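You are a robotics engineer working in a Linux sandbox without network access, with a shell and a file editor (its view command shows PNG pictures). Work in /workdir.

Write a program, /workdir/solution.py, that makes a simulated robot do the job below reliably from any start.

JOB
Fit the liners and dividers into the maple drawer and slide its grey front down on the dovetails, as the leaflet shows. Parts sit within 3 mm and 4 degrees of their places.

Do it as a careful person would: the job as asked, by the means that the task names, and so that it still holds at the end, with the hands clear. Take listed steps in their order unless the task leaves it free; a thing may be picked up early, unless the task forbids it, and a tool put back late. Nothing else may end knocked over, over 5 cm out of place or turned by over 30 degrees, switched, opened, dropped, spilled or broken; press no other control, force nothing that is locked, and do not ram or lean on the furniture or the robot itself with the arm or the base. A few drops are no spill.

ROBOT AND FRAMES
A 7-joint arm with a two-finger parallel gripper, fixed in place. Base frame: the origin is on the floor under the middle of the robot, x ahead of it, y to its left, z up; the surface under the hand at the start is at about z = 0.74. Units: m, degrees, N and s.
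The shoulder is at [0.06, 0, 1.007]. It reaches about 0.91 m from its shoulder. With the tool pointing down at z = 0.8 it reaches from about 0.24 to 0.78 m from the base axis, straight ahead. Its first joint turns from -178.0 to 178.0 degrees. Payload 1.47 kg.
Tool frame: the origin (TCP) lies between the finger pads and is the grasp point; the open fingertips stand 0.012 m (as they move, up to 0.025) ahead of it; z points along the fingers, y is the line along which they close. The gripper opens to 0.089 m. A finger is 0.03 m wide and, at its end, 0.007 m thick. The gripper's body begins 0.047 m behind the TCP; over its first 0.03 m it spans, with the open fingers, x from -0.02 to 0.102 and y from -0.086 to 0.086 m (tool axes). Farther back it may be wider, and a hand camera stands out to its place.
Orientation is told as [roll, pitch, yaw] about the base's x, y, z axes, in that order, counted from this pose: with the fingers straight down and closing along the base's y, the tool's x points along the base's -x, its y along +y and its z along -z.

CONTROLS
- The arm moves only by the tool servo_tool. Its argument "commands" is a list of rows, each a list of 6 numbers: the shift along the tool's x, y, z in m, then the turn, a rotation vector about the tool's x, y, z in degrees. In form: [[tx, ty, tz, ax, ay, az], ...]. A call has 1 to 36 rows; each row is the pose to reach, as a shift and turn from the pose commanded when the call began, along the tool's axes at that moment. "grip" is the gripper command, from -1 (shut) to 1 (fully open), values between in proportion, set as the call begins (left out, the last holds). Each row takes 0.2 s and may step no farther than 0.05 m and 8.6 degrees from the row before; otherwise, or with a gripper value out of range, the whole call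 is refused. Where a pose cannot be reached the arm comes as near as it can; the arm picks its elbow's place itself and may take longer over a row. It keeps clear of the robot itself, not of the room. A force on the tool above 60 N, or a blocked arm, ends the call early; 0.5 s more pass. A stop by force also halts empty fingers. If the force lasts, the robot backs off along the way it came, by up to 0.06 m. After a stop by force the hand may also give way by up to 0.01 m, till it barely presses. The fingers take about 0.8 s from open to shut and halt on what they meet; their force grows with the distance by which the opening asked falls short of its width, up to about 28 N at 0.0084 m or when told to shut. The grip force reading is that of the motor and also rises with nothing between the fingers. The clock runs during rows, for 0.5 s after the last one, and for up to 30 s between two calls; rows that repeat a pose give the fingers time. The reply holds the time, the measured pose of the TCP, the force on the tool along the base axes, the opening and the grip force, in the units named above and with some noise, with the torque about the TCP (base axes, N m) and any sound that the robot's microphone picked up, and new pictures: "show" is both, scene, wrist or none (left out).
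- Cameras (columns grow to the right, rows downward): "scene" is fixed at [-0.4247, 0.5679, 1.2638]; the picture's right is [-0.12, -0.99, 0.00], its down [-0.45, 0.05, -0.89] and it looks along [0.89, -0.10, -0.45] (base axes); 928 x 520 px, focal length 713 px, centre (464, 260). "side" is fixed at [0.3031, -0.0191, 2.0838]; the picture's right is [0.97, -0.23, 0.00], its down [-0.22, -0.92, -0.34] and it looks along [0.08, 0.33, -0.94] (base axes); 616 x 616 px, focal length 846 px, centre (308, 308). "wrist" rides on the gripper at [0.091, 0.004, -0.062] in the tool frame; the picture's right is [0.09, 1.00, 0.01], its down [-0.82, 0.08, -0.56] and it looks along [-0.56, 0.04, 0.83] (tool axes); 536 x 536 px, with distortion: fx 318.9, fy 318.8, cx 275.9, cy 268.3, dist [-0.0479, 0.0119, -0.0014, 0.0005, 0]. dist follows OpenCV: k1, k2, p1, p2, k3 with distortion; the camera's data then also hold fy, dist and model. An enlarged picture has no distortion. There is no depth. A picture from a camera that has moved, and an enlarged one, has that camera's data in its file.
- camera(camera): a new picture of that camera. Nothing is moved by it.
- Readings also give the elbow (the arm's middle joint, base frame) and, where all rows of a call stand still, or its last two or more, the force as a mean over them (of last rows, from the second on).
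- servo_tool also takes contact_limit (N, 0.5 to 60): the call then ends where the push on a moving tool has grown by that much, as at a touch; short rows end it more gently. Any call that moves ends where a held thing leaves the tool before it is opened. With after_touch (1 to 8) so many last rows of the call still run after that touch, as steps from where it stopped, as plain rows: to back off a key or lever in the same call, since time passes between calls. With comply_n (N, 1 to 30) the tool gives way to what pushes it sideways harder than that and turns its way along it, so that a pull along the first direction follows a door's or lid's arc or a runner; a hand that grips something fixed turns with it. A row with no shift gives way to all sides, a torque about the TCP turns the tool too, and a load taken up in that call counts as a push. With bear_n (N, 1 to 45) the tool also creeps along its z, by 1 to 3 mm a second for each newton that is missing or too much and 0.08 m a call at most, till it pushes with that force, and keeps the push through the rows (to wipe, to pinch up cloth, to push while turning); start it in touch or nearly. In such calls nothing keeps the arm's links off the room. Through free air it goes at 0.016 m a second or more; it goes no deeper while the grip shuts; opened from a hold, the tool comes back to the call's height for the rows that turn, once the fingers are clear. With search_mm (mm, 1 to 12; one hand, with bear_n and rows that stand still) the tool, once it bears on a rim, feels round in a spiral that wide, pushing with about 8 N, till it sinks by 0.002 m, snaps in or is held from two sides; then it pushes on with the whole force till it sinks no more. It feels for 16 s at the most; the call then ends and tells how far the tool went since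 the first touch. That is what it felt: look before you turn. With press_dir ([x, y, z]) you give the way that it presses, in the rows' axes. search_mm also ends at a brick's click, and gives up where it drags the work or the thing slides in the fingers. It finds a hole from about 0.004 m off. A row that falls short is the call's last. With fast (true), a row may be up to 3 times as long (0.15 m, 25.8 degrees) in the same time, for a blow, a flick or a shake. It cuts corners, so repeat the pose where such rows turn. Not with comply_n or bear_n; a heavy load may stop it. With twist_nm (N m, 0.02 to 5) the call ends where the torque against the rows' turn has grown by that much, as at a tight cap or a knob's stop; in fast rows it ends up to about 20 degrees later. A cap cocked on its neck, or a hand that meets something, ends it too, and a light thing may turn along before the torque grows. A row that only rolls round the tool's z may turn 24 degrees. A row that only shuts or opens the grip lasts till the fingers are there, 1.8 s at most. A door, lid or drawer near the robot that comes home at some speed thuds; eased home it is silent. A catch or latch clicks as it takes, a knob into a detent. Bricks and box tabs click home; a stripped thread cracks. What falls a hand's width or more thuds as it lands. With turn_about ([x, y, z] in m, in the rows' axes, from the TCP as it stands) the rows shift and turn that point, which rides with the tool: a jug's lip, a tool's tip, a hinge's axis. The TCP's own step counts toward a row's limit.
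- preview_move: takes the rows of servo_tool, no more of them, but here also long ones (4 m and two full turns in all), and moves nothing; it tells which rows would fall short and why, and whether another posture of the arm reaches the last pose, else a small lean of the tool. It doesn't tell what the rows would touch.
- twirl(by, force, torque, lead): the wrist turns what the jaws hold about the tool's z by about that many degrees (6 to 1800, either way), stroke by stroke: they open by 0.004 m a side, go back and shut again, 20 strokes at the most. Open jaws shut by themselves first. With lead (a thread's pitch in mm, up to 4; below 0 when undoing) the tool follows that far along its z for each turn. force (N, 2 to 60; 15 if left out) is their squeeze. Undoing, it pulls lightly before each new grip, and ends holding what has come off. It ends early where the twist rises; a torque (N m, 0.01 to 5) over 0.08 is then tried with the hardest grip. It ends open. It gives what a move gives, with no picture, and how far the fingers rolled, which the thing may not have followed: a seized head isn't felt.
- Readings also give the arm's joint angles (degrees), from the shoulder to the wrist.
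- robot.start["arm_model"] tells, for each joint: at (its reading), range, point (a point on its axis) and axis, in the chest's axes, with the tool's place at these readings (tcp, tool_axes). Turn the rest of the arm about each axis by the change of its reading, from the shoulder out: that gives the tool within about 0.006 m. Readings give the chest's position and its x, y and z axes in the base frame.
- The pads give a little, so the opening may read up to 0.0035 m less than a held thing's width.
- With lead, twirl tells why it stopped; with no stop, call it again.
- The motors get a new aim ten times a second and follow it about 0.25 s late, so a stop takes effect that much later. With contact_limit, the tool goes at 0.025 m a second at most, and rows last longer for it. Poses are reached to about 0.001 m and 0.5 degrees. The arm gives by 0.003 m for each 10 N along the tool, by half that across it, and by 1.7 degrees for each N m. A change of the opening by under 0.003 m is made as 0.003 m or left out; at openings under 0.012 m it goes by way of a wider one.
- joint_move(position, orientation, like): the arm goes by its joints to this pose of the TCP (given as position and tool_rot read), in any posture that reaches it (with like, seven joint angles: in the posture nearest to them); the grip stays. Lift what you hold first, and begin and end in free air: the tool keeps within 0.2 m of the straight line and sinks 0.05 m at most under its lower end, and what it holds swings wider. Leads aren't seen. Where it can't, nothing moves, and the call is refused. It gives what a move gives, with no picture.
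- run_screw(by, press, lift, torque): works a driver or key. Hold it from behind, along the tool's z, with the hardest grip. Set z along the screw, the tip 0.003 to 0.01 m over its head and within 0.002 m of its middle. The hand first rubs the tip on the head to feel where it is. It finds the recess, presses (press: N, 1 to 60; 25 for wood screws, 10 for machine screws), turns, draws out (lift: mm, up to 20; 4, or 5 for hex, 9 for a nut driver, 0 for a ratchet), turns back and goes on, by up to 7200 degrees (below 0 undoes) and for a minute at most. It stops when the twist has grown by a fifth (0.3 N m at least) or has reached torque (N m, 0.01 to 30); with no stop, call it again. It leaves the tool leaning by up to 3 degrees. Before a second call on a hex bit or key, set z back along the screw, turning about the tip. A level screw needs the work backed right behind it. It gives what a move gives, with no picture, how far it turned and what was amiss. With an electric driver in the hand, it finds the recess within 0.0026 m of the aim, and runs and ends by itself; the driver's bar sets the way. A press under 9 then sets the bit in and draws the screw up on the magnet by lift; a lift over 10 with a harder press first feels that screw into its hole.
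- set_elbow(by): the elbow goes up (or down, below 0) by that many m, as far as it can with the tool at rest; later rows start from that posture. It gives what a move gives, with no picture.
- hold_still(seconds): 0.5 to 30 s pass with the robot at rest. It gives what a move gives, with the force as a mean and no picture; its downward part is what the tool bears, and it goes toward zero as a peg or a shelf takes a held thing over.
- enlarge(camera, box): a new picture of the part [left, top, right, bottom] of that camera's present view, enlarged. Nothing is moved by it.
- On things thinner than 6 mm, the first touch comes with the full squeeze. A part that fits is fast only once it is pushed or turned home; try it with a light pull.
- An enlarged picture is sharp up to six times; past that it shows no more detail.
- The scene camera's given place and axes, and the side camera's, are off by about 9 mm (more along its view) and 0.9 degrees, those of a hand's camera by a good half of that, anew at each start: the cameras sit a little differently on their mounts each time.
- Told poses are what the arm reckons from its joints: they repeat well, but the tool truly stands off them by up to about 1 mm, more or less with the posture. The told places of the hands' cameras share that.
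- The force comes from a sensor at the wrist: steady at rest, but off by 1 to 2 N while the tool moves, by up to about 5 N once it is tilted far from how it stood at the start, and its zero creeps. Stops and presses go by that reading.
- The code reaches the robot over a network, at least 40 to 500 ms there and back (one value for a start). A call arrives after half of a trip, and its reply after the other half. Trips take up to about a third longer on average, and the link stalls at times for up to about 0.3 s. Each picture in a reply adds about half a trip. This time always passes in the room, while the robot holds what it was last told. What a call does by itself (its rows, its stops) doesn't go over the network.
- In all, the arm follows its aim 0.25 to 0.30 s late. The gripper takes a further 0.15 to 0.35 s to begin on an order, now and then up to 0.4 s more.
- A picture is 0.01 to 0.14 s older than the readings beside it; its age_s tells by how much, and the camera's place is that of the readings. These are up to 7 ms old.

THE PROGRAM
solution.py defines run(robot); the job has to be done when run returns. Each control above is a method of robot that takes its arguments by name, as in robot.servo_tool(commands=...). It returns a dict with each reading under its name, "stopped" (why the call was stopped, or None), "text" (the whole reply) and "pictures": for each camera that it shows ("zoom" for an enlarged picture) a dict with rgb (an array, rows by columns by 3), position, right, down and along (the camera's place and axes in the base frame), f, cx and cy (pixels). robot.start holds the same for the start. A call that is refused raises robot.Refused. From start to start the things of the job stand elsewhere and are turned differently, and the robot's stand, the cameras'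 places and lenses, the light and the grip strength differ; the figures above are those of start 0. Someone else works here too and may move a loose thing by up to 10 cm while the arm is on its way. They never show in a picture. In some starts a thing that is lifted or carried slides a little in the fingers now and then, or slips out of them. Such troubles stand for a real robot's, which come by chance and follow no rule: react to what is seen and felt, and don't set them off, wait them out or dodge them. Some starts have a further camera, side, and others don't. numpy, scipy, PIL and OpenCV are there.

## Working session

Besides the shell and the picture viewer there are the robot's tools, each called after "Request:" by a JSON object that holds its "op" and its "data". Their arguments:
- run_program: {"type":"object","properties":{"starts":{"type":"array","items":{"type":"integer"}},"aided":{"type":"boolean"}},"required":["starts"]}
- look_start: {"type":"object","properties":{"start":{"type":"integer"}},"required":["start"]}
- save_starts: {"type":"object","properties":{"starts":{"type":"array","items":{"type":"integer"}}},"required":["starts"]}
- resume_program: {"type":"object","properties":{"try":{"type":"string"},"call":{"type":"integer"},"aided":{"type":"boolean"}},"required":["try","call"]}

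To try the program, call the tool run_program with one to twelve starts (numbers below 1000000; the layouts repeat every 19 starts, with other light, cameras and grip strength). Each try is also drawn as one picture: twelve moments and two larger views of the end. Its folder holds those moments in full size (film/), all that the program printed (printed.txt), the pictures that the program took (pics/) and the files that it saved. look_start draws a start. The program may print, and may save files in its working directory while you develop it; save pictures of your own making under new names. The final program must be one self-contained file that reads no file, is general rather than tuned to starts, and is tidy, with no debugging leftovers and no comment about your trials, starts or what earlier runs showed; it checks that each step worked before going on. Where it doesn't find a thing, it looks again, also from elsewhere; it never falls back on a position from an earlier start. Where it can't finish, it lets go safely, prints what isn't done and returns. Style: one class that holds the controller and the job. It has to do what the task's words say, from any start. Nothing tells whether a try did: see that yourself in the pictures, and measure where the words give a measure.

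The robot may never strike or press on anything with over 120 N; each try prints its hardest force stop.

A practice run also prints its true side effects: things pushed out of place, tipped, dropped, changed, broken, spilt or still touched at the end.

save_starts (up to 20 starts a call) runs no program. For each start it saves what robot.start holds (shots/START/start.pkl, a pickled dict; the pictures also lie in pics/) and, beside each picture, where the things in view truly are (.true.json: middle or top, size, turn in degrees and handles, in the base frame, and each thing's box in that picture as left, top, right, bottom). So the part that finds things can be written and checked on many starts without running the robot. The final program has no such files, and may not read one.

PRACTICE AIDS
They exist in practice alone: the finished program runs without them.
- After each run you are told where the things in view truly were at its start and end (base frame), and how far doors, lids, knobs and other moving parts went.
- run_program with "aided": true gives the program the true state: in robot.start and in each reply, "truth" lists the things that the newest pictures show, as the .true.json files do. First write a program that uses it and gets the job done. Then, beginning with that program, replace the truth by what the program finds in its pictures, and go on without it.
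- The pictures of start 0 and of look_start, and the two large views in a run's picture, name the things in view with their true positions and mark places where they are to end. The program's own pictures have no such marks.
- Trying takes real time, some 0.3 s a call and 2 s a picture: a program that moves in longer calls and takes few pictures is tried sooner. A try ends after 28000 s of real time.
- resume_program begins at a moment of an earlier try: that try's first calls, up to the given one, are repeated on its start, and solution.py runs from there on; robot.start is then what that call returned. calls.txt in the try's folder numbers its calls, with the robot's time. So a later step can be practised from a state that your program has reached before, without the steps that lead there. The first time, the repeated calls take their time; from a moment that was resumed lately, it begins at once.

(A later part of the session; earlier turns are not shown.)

View /workdir/pics/m.png

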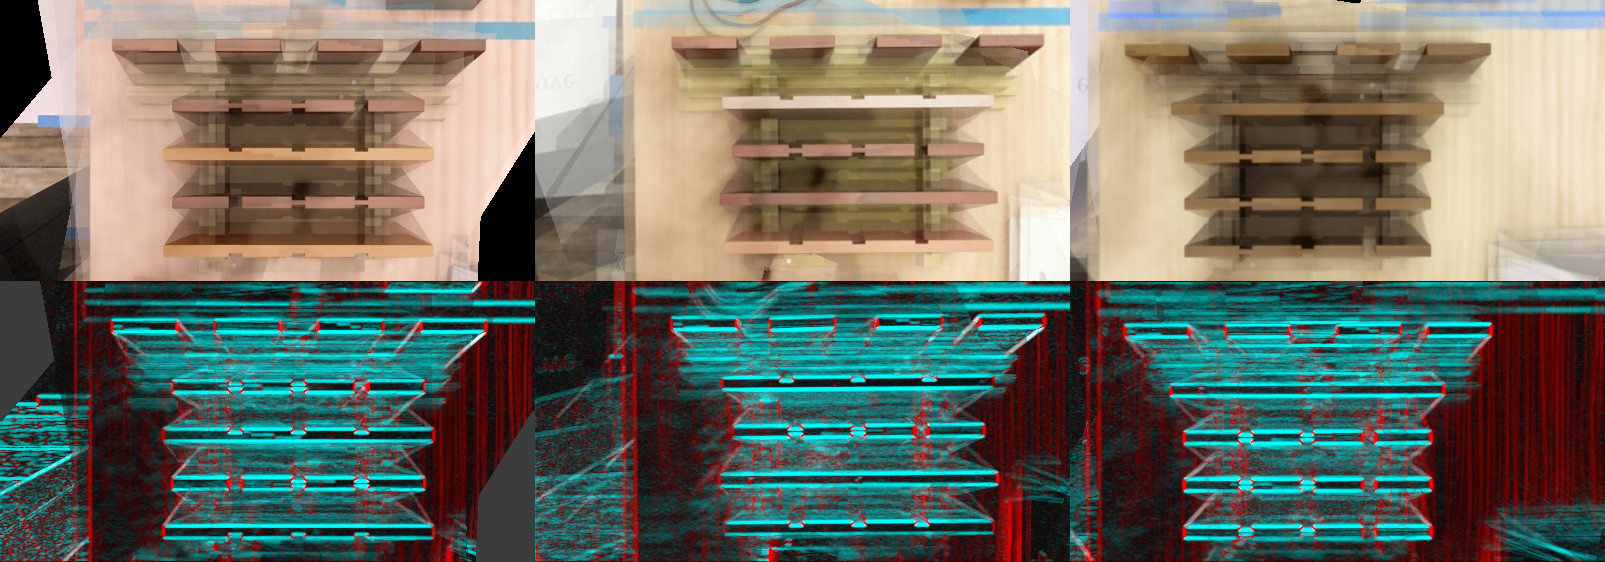

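```bash
cd /workdir; ls; ls dev runs; cat dev/build.sh; cat dev/p0_head.py
```

```text
dev
pics
runs
shots
solution.py
start0
dev:
base.py
build.sh
cal0.py
lib.py
meas.py
mont.py
off.py
p0_head.py
p1_motion.py
p2_vision.py
p3_survey.py
t_survey.py
tail_collect.py
util.py
x5.npy

runs:
002_start0
004_start5
005_start5
006_start5
007_start0
007_start8
008_start0
008_start1
008_start10
008_start11
008_start13
008_start16
008_start17
008_start3
008_start6
008_start8
#!/bin/bash
# usage: build.sh tailfile [out]
cd /workdir; cat dev/p[0-9]_*.py dev/$1 > ${2:-solution.py}; cat dev/p[0-9]_*.py > dev/lib.py
"""Fits the liners and dividers into the drawer shell and slides its front on.

Lengths are in mm and angles in degrees.  A pose is a 4 x 4 matrix.  A part's frame lies in the
middle of its top edge, x along it and z up.  The shell's frame lies in the middle of its rim,
with y toward its back.  All of the kit shares one scale, which is measured.
"""
from types import SimpleNamespace

import cv2
import numpy as np
from scipy.ndimage import gaussian_filter1d
from scipy.optimize import least_squares, linear_sum_assignment
from scipy.spatial.transform import Rotation

# The kit at scale 1.
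SHELL_X, SHELL_Y, SHELL_HEIGHT, WALL = 130.0, 119.5, 61.5, 11.5
DOVETAIL, RACK = 8.7, 6.0
INNER_X, INNER_Y = SHELL_X - WALL, SHELL_Y - WALL
THICK, HEIGHT, SUNK = 9.5, 48.0, 7.5
GROOVE, GROOVE_DEPTH, ROW, LANE = 10.5, 3.0, 50.3, 57.1
SIZES = {
    "side liner": (215.0, THICK, HEIGHT),
    "end liner": (216.5, THICK, HEIGHT),
    "long divider": (201.0, THICK, HEIGHT),
    "cross divider": (222.0, THICK, HEIGHT),
    "short divider": (52.0, THICK, HEIGHT),
    "front": (293.0, 18.0, 101.3),
}
BOARDS = 2 * ["side liner"] + 2 * ["end liner"] + 3 * ["long divider"] + ["cross divider"]

# The hand.
TOOL_DOWN = np.diag([-1.0, 1.0, -1.0, 1.0])
FINGERTIP, FULL_OPENING = 25.0, 88.7
# Half width, thickness, top and bottom of the boxes that enclose a finger.
FINGER_BOXES = ((16, 7, -17, 25), (9, 14, -17, 17), (15, 19, -50, -15), (9, 55, -50, -28))


def shift(x=0.0, y=0.0, z=0.0):
    pose = np.eye(4)
    pose[:3, 3] = x, y, z
    return pose


def turn(x=0.0, y=0.0, z=0.0):
    pose = np.eye(4)
    pose[:3, :3] = cv2.Rodrigues(np.radians([x, y, z], dtype=float))[0]
    return pose


def twist(six):
    """The pose of a shift and a rotation vector."""
    return shift(*six[:3]) @ turn(*six[3:6])


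def untwist(pose):
    return np.r_[pose[:3, 3], Rotation.from_matrix(pose[:3, :3]).as_rotvec(degrees=True)]


def inv(pose):
    return np.linalg.inv(pose)


def apply(pose, points):
    return np.asarray(points, float) @ pose[:3, :3].T + pose[:3, 3]


def heading(vector):
    return np.degrees(np.arctan2(vector[1], vector[0]))


def wrap(angle):
    return (angle + 180.0) % 360.0 - 180.0


def level(pose):
    """The same place and heading, without any lean."""
    return shift(*pose[:3, 3]) @ turn(z=heading(pose[:3, 0]))


def sides(corners, z=0.0):
    """The edges of a polygon, as pairs of points.  Wood lies to the left of an edge."""
    points = np.c_[np.array(corners, float), np.full(len(corners), z)]
    return np.stack([points, np.roll(points, -1, axis=0)], axis=1)


def rectangle(x, y):
    return [(-x, -y), (x, -y), (x, y), (-x, y)]


def lattice(x, y):
    """Points spread over a rectangle."""
    return np.array([(u * x, v * y, 0.0) for u in np.linspace(-1, 1, 7) for v in np.linspace(-1, 1, 7)])


def rim_edges():
    return np.concatenate([sides(rectangle(SHELL_X, SHELL_Y)),
                           sides(rectangle(INNER_X, INNER_Y)[::-1])])


def dovetail_edges():
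    """The broad ends of the two dovetails."""
    y = -SHELL_Y - DOVETAIL
    return np.array([[(x - 5, y, 0), (x + 5, y, 0)] for x in (WALL / 2 - SHELL_X, SHELL_X - WALL / 2)])


def outline(kind):
    """The edges of a part's top.  A liner's grooves face +y; a long divider's notch is at +x."""
    x, y = SIZES[kind][0] / 2, SIZES[kind][1] / 2

    def grooves(places, face):
        floor = face - np.sign(face) * GROOVE_DEPTH
        return [(at + side * GROOVE / 2, depth) for at in places
                for side, depth in ((-1, face), (-1, floor), (1, floor), (1, face))]

    if kind == "long divider":
        near, far = ROW - GROOVE / 2, ROW + GROOVE / 2
        body = ([(-x, -y)] + grooves((-ROW, 0), -y) + [(near, -y), (near, y)]
                + grooves((-ROW, 0), y)[::-1] + [(-x, y)])
        return np.concatenate([sides(body), sides([(far, -y), (x, -y), (x, y), (far, y)])])
    places = {"side liner": (-ROW, 0, ROW), "end liner": (-LANE, 0, LANE)}.get(kind, ())
    return sides([(-x, -y), (x, -y), (x, y)] + grooves(places, y)[::-1] + [(-x, y)])


def inner_lines(edges):
    """Lines on the plain wood beside the long edges."""
    along = edges[:, 1] - edges[:, 0]
    length = np.linalg.norm(along, axis=1, keepdims=True)
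    inward, trim = np.cross([0, 0, THICK / 2], along / length), 3 * along / length
    return np.stack([edges[:, 0] + inward + trim, edges[:, 1] + inward - trim], axis=1)[length[:, 0] > 20]


def chop(edges, longest, margin):
    """Edges cut into short pieces that stay clear of the corners."""
    pieces = []
    for a, b in edges:
        length = np.linalg.norm(b - a)
        trim = min(margin / length, 0.25)
        stops = np.linspace(trim, 1 - trim, int(np.ceil(length / longest)) + 1)
        points = a + stops[:, None] * (b - a)
        pieces.append(np.stack([points[:-1], points[1:]], axis=1))
    return np.concatenate(pieces)


def pixels(shot, points):
    """Where points in the camera's frame lie in its picture."""
    depth = np.maximum(points[..., 2], 1e-3)
    x, y = np.clip(points[..., 0] / depth, -2, 2), np.clip(points[..., 1] / depth, -2, 2)
    k1, k2, p1, p2, k3 = shot.dist
    r2 = np.minimum(x * x + y * y, 3.0)
    gain = 1 + r2 * (k1 + r2 * (k2 + r2 * k3))
    u = x * gain + 2 * p1 * x * y + p2 * (r2 + 2 * x * x)
    v = y * gain + p1 * (r2 + 2 * y * y) + 2 * p2 * x * y
    return np.stack([u, v], axis=-1) * shot.focal + shot.centre


def ray_hits(origin, rays, low, high, longest=np.inf):
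    """Which rays pass through a box that lies along the axes."""
    rays = np.where(np.abs(rays) < 1e-9, 1e-9, rays)
    a, b = (np.asarray(low) - origin) / rays, (np.asarray(high) - origin) / rays
    enter, leave = np.minimum(a, b).max(axis=-1), np.maximum(a, b).min(axis=-1)
    return (enter < leave) & (leave > 0) & (enter < longest)
```

```bash
cd /workdir; cat dev/p1_motion.py dev/p2_vision.py
```

```text
class DrawerFitter:
    """The controller and the job."""

    def __init__(self, robot):
        self.robot = robot
        self.arm = {key: np.array(value) for key, value in robot.start["arm_model"].items()}
        self.chest = np.eye(4)
        self.chest[:3, :3] = np.transpose(robot.start["chest axes"])
        self.chest[:3, 3] = 1000 * np.array(robot.start["chest position"])
        self.read(robot.start)
        self.aim = self.tool
        self.lens = self.describe(robot.start["pictures"]["wrist"])
        self.mounts = [inv(self.tool) @ self.lens.told]
        self.mount = self.mounts[0]
        self.correction = np.eye(4)
        self.calibrated = False
        self.scale = 1.0
        self.shell = None
        self.held = None
        self.parts = []

    # Moving

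    def read(self, reply):
        self.reply = reply
        self.tool = shift(*(1000 * np.array(reply["position"])))
        self.tool[:3, :3] = Rotation.from_euler("xyz", reply["tool_rot"], degrees=True).as_matrix()
        self.tool = self.tool @ TOOL_DOWN
        self.joints = np.array(reply["joint angles"])
        self.opening = 1000 * reply["opening"]

    def forward(self, joints):
        """The tool's pose at these joint angles, and how it changes with each of them."""
        pose, points, axes = self.chest, [], []
        for point, axis, angle in zip(1000 * self.arm["point"], self.arm["axis"],
                                      joints - self.arm["at"]):
            points.append(apply(pose, point))
            axes.append(pose[:3, :3] @ axis)
            pose = pose @ shift(*point) @ turn(*(axis * angle)) @ shift(*-point)
        tool = shift(*(1000 * self.arm["tcp"]))
        tool[:3, :3] = self.arm["tool_axes"].T
        pose = pose @ tool
        return pose, np.c_[np.radians(np.cross(axes, pose[:3, 3] - points)), axes].T

    def posture(self, pose):
        """Elbow-up joint angles for a pose, and how awkward they are (over 100: unusable)."""
        bearing = heading(apply(pose, [0, 0, -250]) - apply(self.chest, 1000 * self.arm["point"][0]))
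        roll = wrap(bearing - heading(pose[:3, 1]) - 90)
        low, high = self.arm["range"][:, 0] + 3, self.arm["range"][:, 1] - 3
        joints, free = np.array([bearing, 10, 0, 100, 0, 70, roll]), [0, 1, 3, 4, 5, 6]
        for _ in range(25):
            reached, jacobian = self.forward(joints)
            miss = np.r_[pose[:3, 3] - reached[:3, 3], untwist(pose @ inv(reached))[3:]]
            if np.abs(miss).max() < 0.05:
                break
            step = np.linalg.lstsq(jacobian[:, free], miss, rcond=1e-3)[0]
            joints[free] += step * min(1.0, 25 / np.abs(step).max())
        joints[6] = wrap(joints[6])
        beyond = np.abs(joints - np.clip(joints, low, high)).max()
        folded, stretched = max(0, joints[3] - 140), max(0, 45 - joints[3])
        awkward = (folded / 2.5) ** 2 + (stretched / 3) ** 2 + (abs(joints[6]) / 90) ** 4
        return joints, awkward + 200 * (beyond > 0) + 200 * (np.abs(miss).max() > 0.5)

    def rows(self, poses, rest=1, **options):
        """Servos through poses, and notes the commanded pose."""
        commands = [untwist(inv(self.aim) @ pose) * [0.001, 0.001, 0.001, 1, 1, 1] for pose in poses]
        commands = [row.tolist() for row in commands + commands[-1:] * rest]
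        self.read(self.robot.servo_tool(commands=commands, **options))
        arrived = not self.reply["stopped"] and "out of reach" not in self.reply["text"]
        self.aim = poses[-1] if arrived else self.tool
        return arrived

    def move(self, *poses, step=30.0, **options):
        """Goes in straight lines through poses, by at most step in a row."""
        path = [self.aim]
        for pose in poses:
            begin = path[-1]
            six = untwist(inv(begin) @ pose)
            count = int(max(np.linalg.norm(six[:3]) / step, np.linalg.norm(six[3:]) / 7)) + 1
            path += [begin @ twist(six * k / count) for k in range(1, count + 1)]
        return all(self.rows(path[k:k + 30], **options) for k in range(1, len(path), 30))

    def swing(self, pose):
        """Goes through free air by the joints, into the elbow-up posture."""
        angles = Rotation.from_matrix((pose @ TOOL_DOWN)[:3, :3]).as_euler("xyz", degrees=True)
        try:
            self.read(self.robot.joint_move(position=(pose[:3, 3] / 1000).tolist(),
                                            orientation=angles.tolist(),
                                            like=self.posture(pose)[0].tolist()))
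        except self.robot.Refused:
            return False
        self.aim = self.tool if self.reply["stopped"] else pose
        return not self.reply["stopped"]

        self.rows([self.aim], rest=2, grip=float(np.clip(2 * opening / FULL_OPENING - 1, -1, 1)))

    def easiest(self, poses):
        """Of several tool poses, the one that the arm takes most easily from where it is."""
        def effort(pose):
            joints, awkward = self.posture(pose)
            return awkward + np.abs(joints - self.joints).max() / 60
        return min(poses, key=effort)

    def viewpoint(self, place, bearing, lean=0.0):
        """The tool pose with the camera at a place, standing out toward a bearing."""
        pose = turn(z=bearing + 180) @ TOOL_DOWN @ turn(y=lean)
        return shift(*(place - apply(pose, self.mount[:3, 3]))) @ pose

    # Seeing

    @staticmethod
    def describe(picture):
        told = shift(*(1000 * np.array(picture["position"])))
        axes = np.array([picture["right"], picture["down"], picture["along"]]).T
        told[:3, :3] = Rotation.from_matrix(axes).as_matrix()
        return SimpleNamespace(
            told=told, focal=np.array([picture["f"], picture.get("fy", picture["f"])]),
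            centre=np.array([picture["cx"], picture["cy"]]) - 0.5,
            dist=np.array(picture.get("dist", np.zeros(5)), float),
            size=np.array(picture["rgb"].shape[1::-1]), image=picture["rgb"].astype(np.float32))

    def hidden_by_hand(self, rays):
        """Which rays of the hand camera end on the fingers."""
        camera = self.mount @ self.correction
        rays = rays @ camera[:3, :3].T
        spare = 1.5 if self.calibrated else 8.0
        hidden = np.zeros(rays.shape[:-1], bool)
        for x, y, top, tip in FINGER_BOXES:
            for side in (1, -1):
                near, far = side * (self.opening / 2 - spare), side * (self.opening / 2 + y + spare)
                hidden |= ray_hits(camera[:3, 3], rays, (-x - spare, near, top),
                                   (x + spare, far, tip + spare))
        return hidden

    def go_to_see(self, place, points):
        """Takes the camera to a place, turned so that it sees as many of the points as it can."""
        def cost(pose):
            joints, awkward = self.posture(pose)
            rays = apply(inv(pose @ self.mount @ self.correction), points)
            seen = pixels(self.lens, rays)
            lost = ((seen < 12) | (seen > self.lens.size - 12)).any(axis=1) | self.hidden_by_hand(rays)
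            return awkward + 60 * lost.mean() + np.abs(joints - self.joints).max() / 60
        poses = [self.viewpoint(place, heading(place) + side, lean)
                 for side in range(-160, 161, 20) for lean in (0, 12, 24)]
        return any(self.swing(pose) for pose in sorted(poses, key=cost)[:3])

    def develop(self, picture):
        """A picture of the hand camera, with the fingers blanked out."""
        shot = self.describe(picture)
        shot.tool = shot.told @ inv(self.mount)
        grid = np.stack(np.meshgrid(*(np.arange(1.5, n, 4) for n in shot.size)), axis=-1)
        flat = ((grid - shot.centre) / shot.focal).reshape(-1, 1, 2)
        flat = cv2.undistortPoints(flat, np.eye(3), shot.dist).reshape(grid.shape)
        hidden = self.hidden_by_hand(np.dstack([flat, np.ones(grid.shape[:2])]))
        hidden = cv2.resize(hidden.astype(np.float32), tuple(int(n) for n in shot.size)) > 0
        if not self.calibrated:
            hidden &= cv2.erode(shot.image.max(axis=2), np.ones((7, 7))) < 60
        shot.image[hidden] = np.nan
        return shot

    def snap(self):
        """Lets the arm come to rest and takes a picture with the hand camera."""
        self.rows([self.aim], show="wrist")
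        picture = self.reply["pictures"]["wrist"]
        self.mounts.append(inv(self.tool) @ self.describe(picture).told)
        spread = [untwist(inv(self.mounts[0]) @ mount) for mount in self.mounts[:16]]
        self.mount = self.mounts[0] @ twist(np.mean(spread, axis=0))
        return self.develop(picture)

    def zoom(self, points):
        """An enlarged picture of the part of the hand camera's view that holds these points."""
        seen = pixels(self.lens, apply(inv(self.tool @ self.mount @ self.correction), points))
        low, high = (np.clip(bound, 0, self.lens.size) for bound in (seen.min(0), seen.max(0)))
        span = int(np.clip((high - low).max(), self.lens.size.min() / 6, self.lens.size.min()))
        corner = np.clip((low + high - span) / 2, 0, self.lens.size - span).astype(int)
        reply = self.robot.enlarge(camera="wrist", box=np.r_[corner, corner + span].tolist())
        return self.develop(reply["pictures"]["zoom"])

    def colours(self, shot, points):
        """The colours at points in the base frame, not a number where they can't be seen."""
        seen = pixels(shot, apply(inv(shot.told @ self.correction), points)).astype(np.float32)
        flat = seen.reshape(-1, seen.shape[-2], 2)
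        found = cv2.remap(shot.image, flat, None, cv2.INTER_CUBIC, borderValue=(np.nan,) * 3)
        return np.maximum(found, 0).reshape(seen.shape[:-1] + (3,))

    def plan_view(self, shot, frame, half, cell):
        """A picture laid onto the xy plane of a frame: rows along y, columns along x."""
        x, y = np.meshgrid(*(cell * np.arange(-n, n + 1) for n in half))
        return self.colours(shot, apply(frame, np.dstack([x, y, 0 * x])))

    def edge_maps(self, shots, frame, half, cell):
        """How clearly (0 to 1) the shots show an edge across x and across y in a plane."""
        total, count = 0.0, 0.0
        for shot in shots:
            view = cv2.GaussianBlur(np.log(self.plan_view(shot, frame, half, cell) + 20), (3, 3), 0.7)
            slope = np.array([np.linalg.norm(cv2.Sobel(view, -1, dx, 1 - dx), axis=2) / 8
                              for dx in (1, 0)])
            slope = np.maximum(slope - 0.5 * slope[::-1], 0)
            total = total + np.nan_to_num(slope / (slope + 0.05))
            count = count + np.isfinite(slope)
        return ((total + 0.05) / (count + 0.25)).astype(np.float32)

    @staticmethod
    def outline_scores(maps, edges, reach, cell):
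        """The mean clearness of edges that lie along x or y, for each shift within reach."""
        middle = np.array(maps.shape[:0:-1]) // 2
        total, weight = 0.0, 0.0
        for a, b in edges[:, :, :2] / cell:
            along = int(abs(b[1] - a[1]) > abs(b[0] - a[0]))
            length = int(abs(b - a)[along]) // 2 * 2 + 1
            x, y = middle + np.round((a + b) / 2).astype(int)
            pad = np.array([length // 2, 0])[::1 - 2 * along]
            (left, top), (right, low) = (x, y) - reach - pad, (x, y) + reach + pad + 1
            mean = cv2.blur(maps[1 - along, top:low, left:right], tuple(int(n) for n in 2 * pad + 1))
            mean = mean[pad[1]:mean.shape[0] - pad[1], pad[0]:mean.shape[1] - pad[0]]
            total, weight = total + np.sqrt(length) * mean, weight + np.sqrt(length)
        return total / weight

    def search(self, shots, edges, frame, reach, turns, cell, scales=None, count=1):
        """Matches of an outline in the plane of a frame, best first: score, pose and scale."""
        scales = [self.scale] if scales is None else scales
        reach = np.ceil(np.broadcast_to(reach, 2) / cell).astype(int)
        half = reach + (np.abs(edges[..., :2]).max(axis=(0, 1)) * max(scales) / cell).astype(int) + 4
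        matches = []
        for angle in turns:
            maps = self.edge_maps(shots, frame @ turn(z=angle), half, cell)
            for scale in scales:
                scores = self.outline_scores(maps, edges * scale, reach, cell)
                if cell < 2:
                    scores -= 0.7 * self.outline_scores(maps, inner_lines(edges) * scale, reach, cell)
                for _ in range(count):
                    _, score, _, spot = cv2.minMaxLoc(scores)
                    matches.append((score, frame @ turn(z=angle) @ shift(*((spot - reach) * cell)), scale))
                    extent = half - reach
                    cv2.rectangle(scores, (spot - extent).tolist(), (spot + extent).tolist(), -1.0, -1)
        return sorted(matches, key=lambda match: -match[0])

    def trace(self, shot, pieces, reach):
        """Finds pieces of edge near where they are expected: which ones, and a ray to each."""
        camera = shot.told @ self.correction
        middle, along = pieces.mean(axis=1), pieces[:, 1] - pieces[:, 0]
        sight = middle - camera[:3, 3]
        across = np.cross(along, sight)
        pixel = np.maximum(sight @ camera[:3, 2], 10.0) / shot.focal[0]
        across *= (pixel / np.linalg.norm(across, axis=1))[:, None]
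        limit = np.clip(reach / pixel, 1.5, 40.0)
        steps = np.arange(-np.ceil(limit.max()) - 3, np.ceil(limit.max()) + 3.1, 0.5)
        points = (middle[:, None, None] + np.linspace(-0.5, 0.5, 9)[:, None, None] * along[:, None, None]
                  + steps[:, None] * across[:, None, None])
        profile = self.colours(shot, points).mean(axis=1)
        slope = np.linalg.norm(gaussian_filter1d(profile, 1.4, axis=1, order=1, truncate=3), axis=2)
        within = np.abs(steps) <= limit[:, None]
        whole = ~(np.isnan(slope) & within).any(axis=1)
        slope = np.nan_to_num(slope)
        peaks = within & (slope > np.roll(slope, 1, 1)) & (slope >= np.roll(slope, -1, 1))
        merit = peaks * np.sqrt(slope) * (1 - 0.6 * (steps / limit[:, None]) ** 2)
        at, row = merit.argmax(axis=1).clip(1, len(steps) - 2), np.arange(len(pieces))
        before, peak, after = (slope[row, at + k] for k in (-1, 0, 1))
        offset = steps[at] + 0.25 * (before - after) / np.minimum(before - 2 * peak + after, -1e-6)
        found = whole & (merit.max(axis=1) > 0) & (peak > 1.5)
        rays = apply(inv(camera), middle + offset[:, None] * across)
        return found, rays / np.linalg.norm(rays, axis=1)[:, None], whole

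    @staticmethod
    def misses(shot, camera, pieces, rays):
        """By how many pixels rays pass their pieces of edge."""
        ends = apply(inv(camera), pieces)
        normal = np.cross(ends[:, 0], ends[:, 1])
        return shot.focal[0] * (normal * rays).sum(axis=1) / np.linalg.norm(normal, axis=1)

    def refine(self, shots, edges, pose, slack, reaches=(2.0, 1.2), screens=()):
        """Fits a pose to the edges seen.  Gives it with the share of visible edges that agree.

        slack says how far the pose may be off along and about its own axes.  screens are
        parts, as kind and pose, that may stand in the way.
        """
        pieces = chop(edges, 14, 0.8) * self.scale
        slack = np.array(slack, float)

        def misses(x):
            placed = apply(pose @ twist(x * slack), pieces)
            return np.concatenate([0.3 * x] + [
                self.misses(shot, shot.told @ self.correction, placed[found], rays[found])
                for shot, (found, rays) in zip(shots, traces)])

        x, visible = np.zeros(6), 0
        for reach in reaches:
            placed, traces, visible = apply(pose @ twist(x * slack), pieces), [], 0
            for shot in shots:
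                found, rays, whole = self.trace(shot, placed, reach)
                whole &= ~self.screened(shot, placed, screens).any(axis=1)
                traces.append((found & whole, rays))
                visible += whole.sum()
            fit = least_squares(misses, x, loss="cauchy", f_scale=0.4 * reach)
            x = fit.x
        return pose @ twist(x * slack), (np.abs(fit.fun[6:]) < 1.2).sum() / max(visible, 6)

    def box(self, kind):
        """The low and high corner of a part in its own frame."""
        length, thickness, height = self.scale * np.array(SIZES[kind])
        return np.array([-length / 2, -thickness / 2, -height]), np.array([length / 2, thickness / 2, 0])

    def screened(self, shot, points, screens):
        """Which points lie behind one of these parts in a shot."""
        hidden = np.zeros(points.shape[:-1], bool)
        for kind, pose in screens:
            eye = (inv(pose) @ shot.told @ self.correction)[:3, 3]
            low, high = self.box(kind)
            hidden |= ray_hits(eye, apply(inv(pose), points) - eye, low - 1.5, high + 1.5, 1.0)
        return hidden
```

```bash
cd /workdir; cat dev/p3_survey.py dev/tail_collect.py dev/off.py dev/util.py dev/mont.py dev/t_survey.py
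```

```text
    # Finding the kit

    def find_shell(self):
        """Looks down from high up, first where the scene camera points, then to either side."""
        scene = self.describe(self.robot.start["pictures"]["scene"]).told
        rim_height = 740.0 + SHELL_HEIGHT
        focus = scene[:3, 3] + scene[:3, 2] * (rim_height - scene[2, 3]) / scene[2, 2]
        for swing in (0, 35, -35, 70, -70, 15, -15, 105, -105):
            bearing = heading(focus) + swing
            if not self.swing(self.viewpoint(apply(turn(z=bearing), [640, 0, rim_height + 470]), bearing, 8)):
                continue
            shot = self.snap()
            frame = turn(z=bearing) @ shift(500, 0, rim_height)
            _, pose, _ = self.search([shot], rim_edges(), frame, (220, 320), np.arange(0, 180, 3), 3.0,
                                     np.arange(0.91, 1.1, 0.02))[0]
            score, self.shell, self.scale = self.match_rim(shot, pose, (0, 90))
            print('shell', score, untwist(self.shell), self.scale)
            if score > 0.3:
                return
        raise RuntimeError("the drawer shell was not found")

    def match_rim(self, shot, pose, quarters=(0,)):
        turns = np.add.outer(quarters, np.arange(-2.1, 2.2, 0.7)).ravel()
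        return self.search([shot], rim_edges(), pose, 32, turns, 1.2, np.arange(0.87, 1.12, 0.008))[0]

    def calibrate(self):
        """Views the rim from all round, to learn the camera's true seat and the shell's pose."""
        centre, shots = self.shell[:3, 3], []
        for side, out, across, height, lean in ((0, 90, 0, 440, 5), (125, 90, 0, 290, 0), (85, 10, 0, 290, 30),
                                                (45, 95, 20, 270, 0), (0, 60, 0, 210, 12), (-45, 95, -20, 270, 0),
                                                (-85, 10, 0, 290, 30), (-125, 90, 0, 290, 0)):
            bearing = heading(centre) + side
            pose = self.viewpoint(centre + apply(turn(z=bearing), [out, across, height]), bearing, lean)
            if self.swing(pose):
                shots.append(self.snap())
            else:
                print('refused', side, self.posture(pose))
        self.solve_camera(shots)
        self.orient_shell(shots)
        return shots

    def solve_camera(self, shots):
        corners = sides(rectangle(SHELL_X, SHELL_Y))[:, 0]
        matches = max(([self.match_rim(shot, self.shell, (quarter,)) for shot in shots] for quarter in (0, 90)),
                      key=lambda found: sum(match[0] for match in found))
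        seen = [pixels(shot, apply(inv(shot.told @ self.correction) @ pose, corners * scale))
                for shot, (_, pose, scale) in zip(shots, matches)]

        def unpack(x):
            return twist(x[:6]), shift(*x[6:9]) @ turn(z=x[9]), x[10]

        def prior(x):
            return [x[:3] / 8, x[3:6] / 0.8]

        def corner_misses(x):
            correction, shell, scale = unpack(x)
            return np.concatenate(prior(x) + [
                (pixels(shot, apply(inv(shot.told @ correction) @ shell, corners * scale)) - at).ravel()
                for shot, at in zip(shots, seen)])

        def edge_misses(x):
            correction, shell, scale = unpack(x)
            return np.concatenate(prior(x) + [
                self.misses(shot, shot.told @ correction, apply(shell, pieces[found] * scale), rays[found])
                for shot, (found, rays, _) in zip(shots, traces)])

        x = np.r_[untwist(self.correction), self.shell[:3, 3], heading(matches[0][1][:3, 0]), 1.0]
        fit = least_squares(corner_misses, x, loss="soft_l1", x_scale="jac")
        pieces = chop(rim_edges(), 20, 14)
        for reach in (3.0, 2.0, 1.5):
            self.correction, self.shell, self.scale = unpack(fit.x)
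            traces = [self.trace(shot, apply(self.shell, pieces * self.scale), reach) for shot in shots]
            fit = least_squares(edge_misses, fit.x, loss="cauchy", f_scale=0.4, x_scale="jac")
        self.correction, self.shell, self.scale = unpack(fit.x)
        print('cal', np.round([m[0] for m in matches], 2), fit.x.round(3), len(fit.fun), np.median(np.abs(fit.fun)))
        self.calibrated = True

    def orient_shell(self, shots):
        """Turns the shell's frame so that the dovetails are at its front."""
        scores = []
        for frame in (self.shell, self.shell @ turn(z=180)):
            maps = self.edge_maps(shots, frame @ shift(z=-1.5), (200, 200), 0.75)
            ends = dovetail_edges() * self.scale
            beside = np.concatenate([ends + [dx, 0, 0] for dx in (-14, 14)])
            clearness = [self.outline_scores(maps, edges, np.array([0, 1]), 0.75) for edges in (ends, beside)]
            scores.append((clearness[0] - clearness[1]).max())
        print('dovetails', np.round(scores, 2))
        self.shell = self.shell @ turn(z=180 * np.argmax(scores))

    def bench_frame(self, shots):
        """A frame at the shell whose x runs the way of the racked boards, away from the robot."""
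        frame = shift(*self.shell[:3, 3]) @ turn(z=heading(self.shell[:3, 3])) @ shift(z=-SUNK * self.scale)
        x, y = np.meshgrid(2.0 * np.arange(-100, 101), 2.0 * np.arange(-200, 201))
        beside = (np.hypot(x, y) > 190) & (np.abs(x) < 0.6 * np.abs(y))
        votes = np.zeros(180)
        for shot in shots:
            view = np.log(self.plan_view(shot, frame, (100, 200), 2.0).mean(axis=2) + 20)
            view = cv2.GaussianBlur(view, (5, 5), 1.0)
            slope = np.nan_to_num(cv2.Scharr(view, -1, 1, 0) + 1j * cv2.Scharr(view, -1, 0, 1)) ** 2
            slope = (cv2.blur(slope.real, (9, 9)) + 1j * cv2.blur(slope.imag, (9, 9)))[beside]
            votes += np.histogram(wrap(2 * np.angle(slope, deg=True)) / 4, 180, (-45, 45),
                                  weights=np.sqrt(np.abs(slope)))[0]
        return frame @ turn(z=gaussian_filter1d(votes, 2, mode="wrap").argmax() / 2 - 44.75)

    def identify(self, shots, pose, kind):
        """How well a board at about this pose matches a kind, and its pose as that kind."""
        turns = (0, 180) if kind != "cross divider" else (0,)
        return self.search(shots, outline(kind), pose, (30, 1), turns, 0.5)[0][:2]

    def sort_out(self, areas):
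        """Finds the liners and dividers in areas, each given as its frame and its shots."""
        def places(edges, turns, wanted, taken):
            matches = [(score, pose, shots) for frame, shots in areas for score, pose, _ in
                       self.search(shots, edges, frame, (230 - edges.max(), 150), turns, 0.8, count=40)]
            found = []
            for score, pose, shots in sorted(matches, key=lambda match: -match[0]):
                apart = [np.abs((inv(other) @ pose)[:2, 3]) > (half + edges.max() - 5, 18) for other, half in taken]
                if len(found) < wanted + 1 and all(gap.any() for gap in apart):
                    found.append((score, pose, shots))
                    taken.append((pose, edges.max()))
            print('places', np.round([f[0] for f in found], 2))
            taken.pop()
            return found[:-1]

        taken, bar = [], sides(rectangle(100, THICK / 2))[::2]
        boards = [(self.refine(shots, bar, pose, (0, 2, 1, 0, 0, 1))[0], shots)
                  for _, pose, shots in places(bar, np.arange(-2, 2.1, 0.5), len(BOARDS), taken)]
        shorts = places(outline("short divider"), np.arange(-4, 4.1, 2), 4, taken)
        named = [{kind: self.identify(shots, pose, kind) for kind in set(BOARDS)} for pose, shots in boards]
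        table = np.array([[options[kind][0] for kind in BOARDS] for options in named])
        parts = [SimpleNamespace(kind=BOARDS[column], pose=named[row][BOARDS[column]][1], seat=None)
                 for row, column in zip(*linear_sum_assignment(table, maximize=True))]
        print('margins', np.round([o[p.kind][0] - max(v[0] for k, v in o.items() if k != p.kind) for o, p in zip(named, parts)], 2))
        return parts + [SimpleNamespace(kind="short divider", pose=pose, seat=None) for _, pose, _ in shorts]


import pickle, time, os, builtins
LOG = open('log.txt', 'w')
def print(*a): builtins.print(*a, file=LOG, flush=True)
np.set_printoptions(precision=3, suppress=True, linewidth=200)
class Spy:
    def __init__(s, r): s._r = r; s.start = r.start; s.Refused = r.Refused; s.log = []; s.tag = ''
    def __getattr__(s, n):
        def f(**k):
            try: r = getattr(s._r, n)(**k)
            except s.Refused as e:
                s.log.append((s.tag, n, k, None)); raise
            s.log.append((s.tag, n, k, r)); return r
        return f
def run(robot):
    spy = Spy(robot); j = DrawerFitter(spy)
    try:
        j.move(shift(z=max(0, 1120 - j.aim[2, 3])) @ j.aim, grip=-0.9)
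        spy.tag = 'over'; j.find_shell()
        spy.tag = 'cal'; j.calibrate()
        T = [t for t in robot.start['truth'] if 'liner' in t['name'] or 'long' in t['name']]
        a = np.degrees(np.angle(np.mean([np.exp(2j * np.radians(t['yaw'])) for t in T])) / 2)
        B = shift(*j.shell[:3, 3]) @ turn(z=a) @ shift(25, 0, -7.5)
        for side in (1, -1):
            spy.tag = 'rack%d' % side
            for x, y in ((-25, 200), (25, 255), (-25, 310), (25, 365)):
                if not j.go_to_see(apply(B, [x, side * y, 230]), apply(B @ shift(0, side * 270), lattice(150, 100))): print('REFUSED'); continue
                j.snap()
                j.zoom(apply(B @ shift(0, side * 260), lattice(125, 100)))
    finally:
        pickle.dump(dict(start=robot.start, log=spy.log, state={k: v for k, v in vars(j).items() if k != 'robot'}), open('log.pkl', 'wb'))
import sys,time,glob; sys.path.insert(0,'/workdir/dev')
from util import *
from lib import *
from mont import mont
np.set_printoptions(precision=2,suppress=True,linewidth=200)
def load(run):
    D=pickle.load(open(f'/workdir/runs/{run}/log.pkl','rb'))
    j=DrawerFitter.__new__(DrawerFitter); vars(j).update(D['state']); j.robot=SimpleNamespace(start=D['start'])
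    return j,D
def shots(j,D,tag,kind=('wrist','zoom')):
    out=[]
    for t,n,k,r in D['log']:
        if r and 'position' in r: j.read(r)
        if t==tag and r: out+=[j.develop(p) for c,p in r.get('pictures',{}).items() if c in kind]
    return out
def u8(a,g=1): return (255*(np.nan_to_num(a).clip(0,255)/255)**g).astype('uint8')
def truth_pose(t,s):
    P=shift(t['centre'][0]*1000,t['centre'][1]*1000,t['foot_top_z'][1]*1000)@turn(z=t['yaw'])
    if 'shell' in t['name']: P=P@shift(0,4.4*s)
    if 'front' in t['name']: P=P@shift(0,13.6*s)
    return P
import pickle,json,numpy as np,glob,os
def things(i):
    th={}
    for f in glob.glob(f'/workdir/shots/{i}/pics/000_*.true.json'):
        for t in json.load(open(f))['things']:
            th[(t['name'],tuple(t['centre']))]=t
    return list(th.values())
def start(i): return pickle.load(open(f'/workdir/shots/{i}/start.pkl','rb'))
import sys
from PIL import Image
def mont(files,out,cols=3,size=None):
    ims=[Image.open(f).convert('RGB') if isinstance(f,str) else Image.fromarray(f).convert('RGB') for f in files]
    if size: ims=[i.resize((size,int(size*i.size[1]/i.size[0])),Image.LANCZOS) for i in ims]
    w=max(i.size[0] for i in ims);h=max(i.size[1] for i in ims)
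    W=Image.new('RGB',(w*min(cols,len(ims)),h*((len(ims)+cols-1)//cols)))
    for k,im in enumerate(ims): W.paste(im,((k%cols)*w,(k//cols)*h))
    W.save(out)
if __name__=='__main__':
    mont(sys.argv[4:],sys.argv[1],int(sys.argv[2]),int(sys.argv[3]) or None)
import sys; sys.path.insert(0,'dev')
from off import *
for st in sys.argv[1:]:
    st=int(st);t0=time.time(); j,D=load(f'008_start{st}'); T=things(st); print('== start',st)
    j.correction=np.eye(4); j.calibrated=False; j.shell[2,3]=801.5
    O=shots(j,D,'over');S=shots(j,D,'cal'); j.solve_camera(S); j.orient_shell(S)
    B=j.bench_frame(O+S[:1])
    print(' shell err',untwist(inv(truth_pose([t for t in T if 'shell' in t['name']][0],j.scale))@j.shell),'bench',heading(B[:3,0]).round(1),[t['yaw'] for t in T if 'cross' in t['name']])
    areas=[(B@shift(25,side*270),shots(j,D,f'rack{side}')) for side in (1,-1)]
    E=[]
    for p in j.sort_out(areas):
        sh=min(areas,key=lambda a:np.linalg.norm(a[0][:3,3]-p.pose[:3,3]))[1]
        P,q=j.refine(sh,outline(p.kind),p.pose,(2,2,2,0,0,2))
        t=min([t for t in T if t['name']==p.kind],key=lambda t:np.linalg.norm(np.array(t['centre'])*1000-P[:3,3]))
        e=untwist(inv(truth_pose(t,j.scale))@P)
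        if 'cross' in p.kind or 'short' in p.kind: e[5]=wrap(2*e[5])/2
        E.append(np.r_[e[[0,1,2,5]],q,j.shell[2,3]-P[2,3]])
    E=np.array(E);print(' max err',abs(E).max(0)[:4],'q',E[:,4].min().round(2),'sunk',(E[:,5].mean()/j.scale).round(2),E[:,5].std().round(2),round(time.time()-t0))
```

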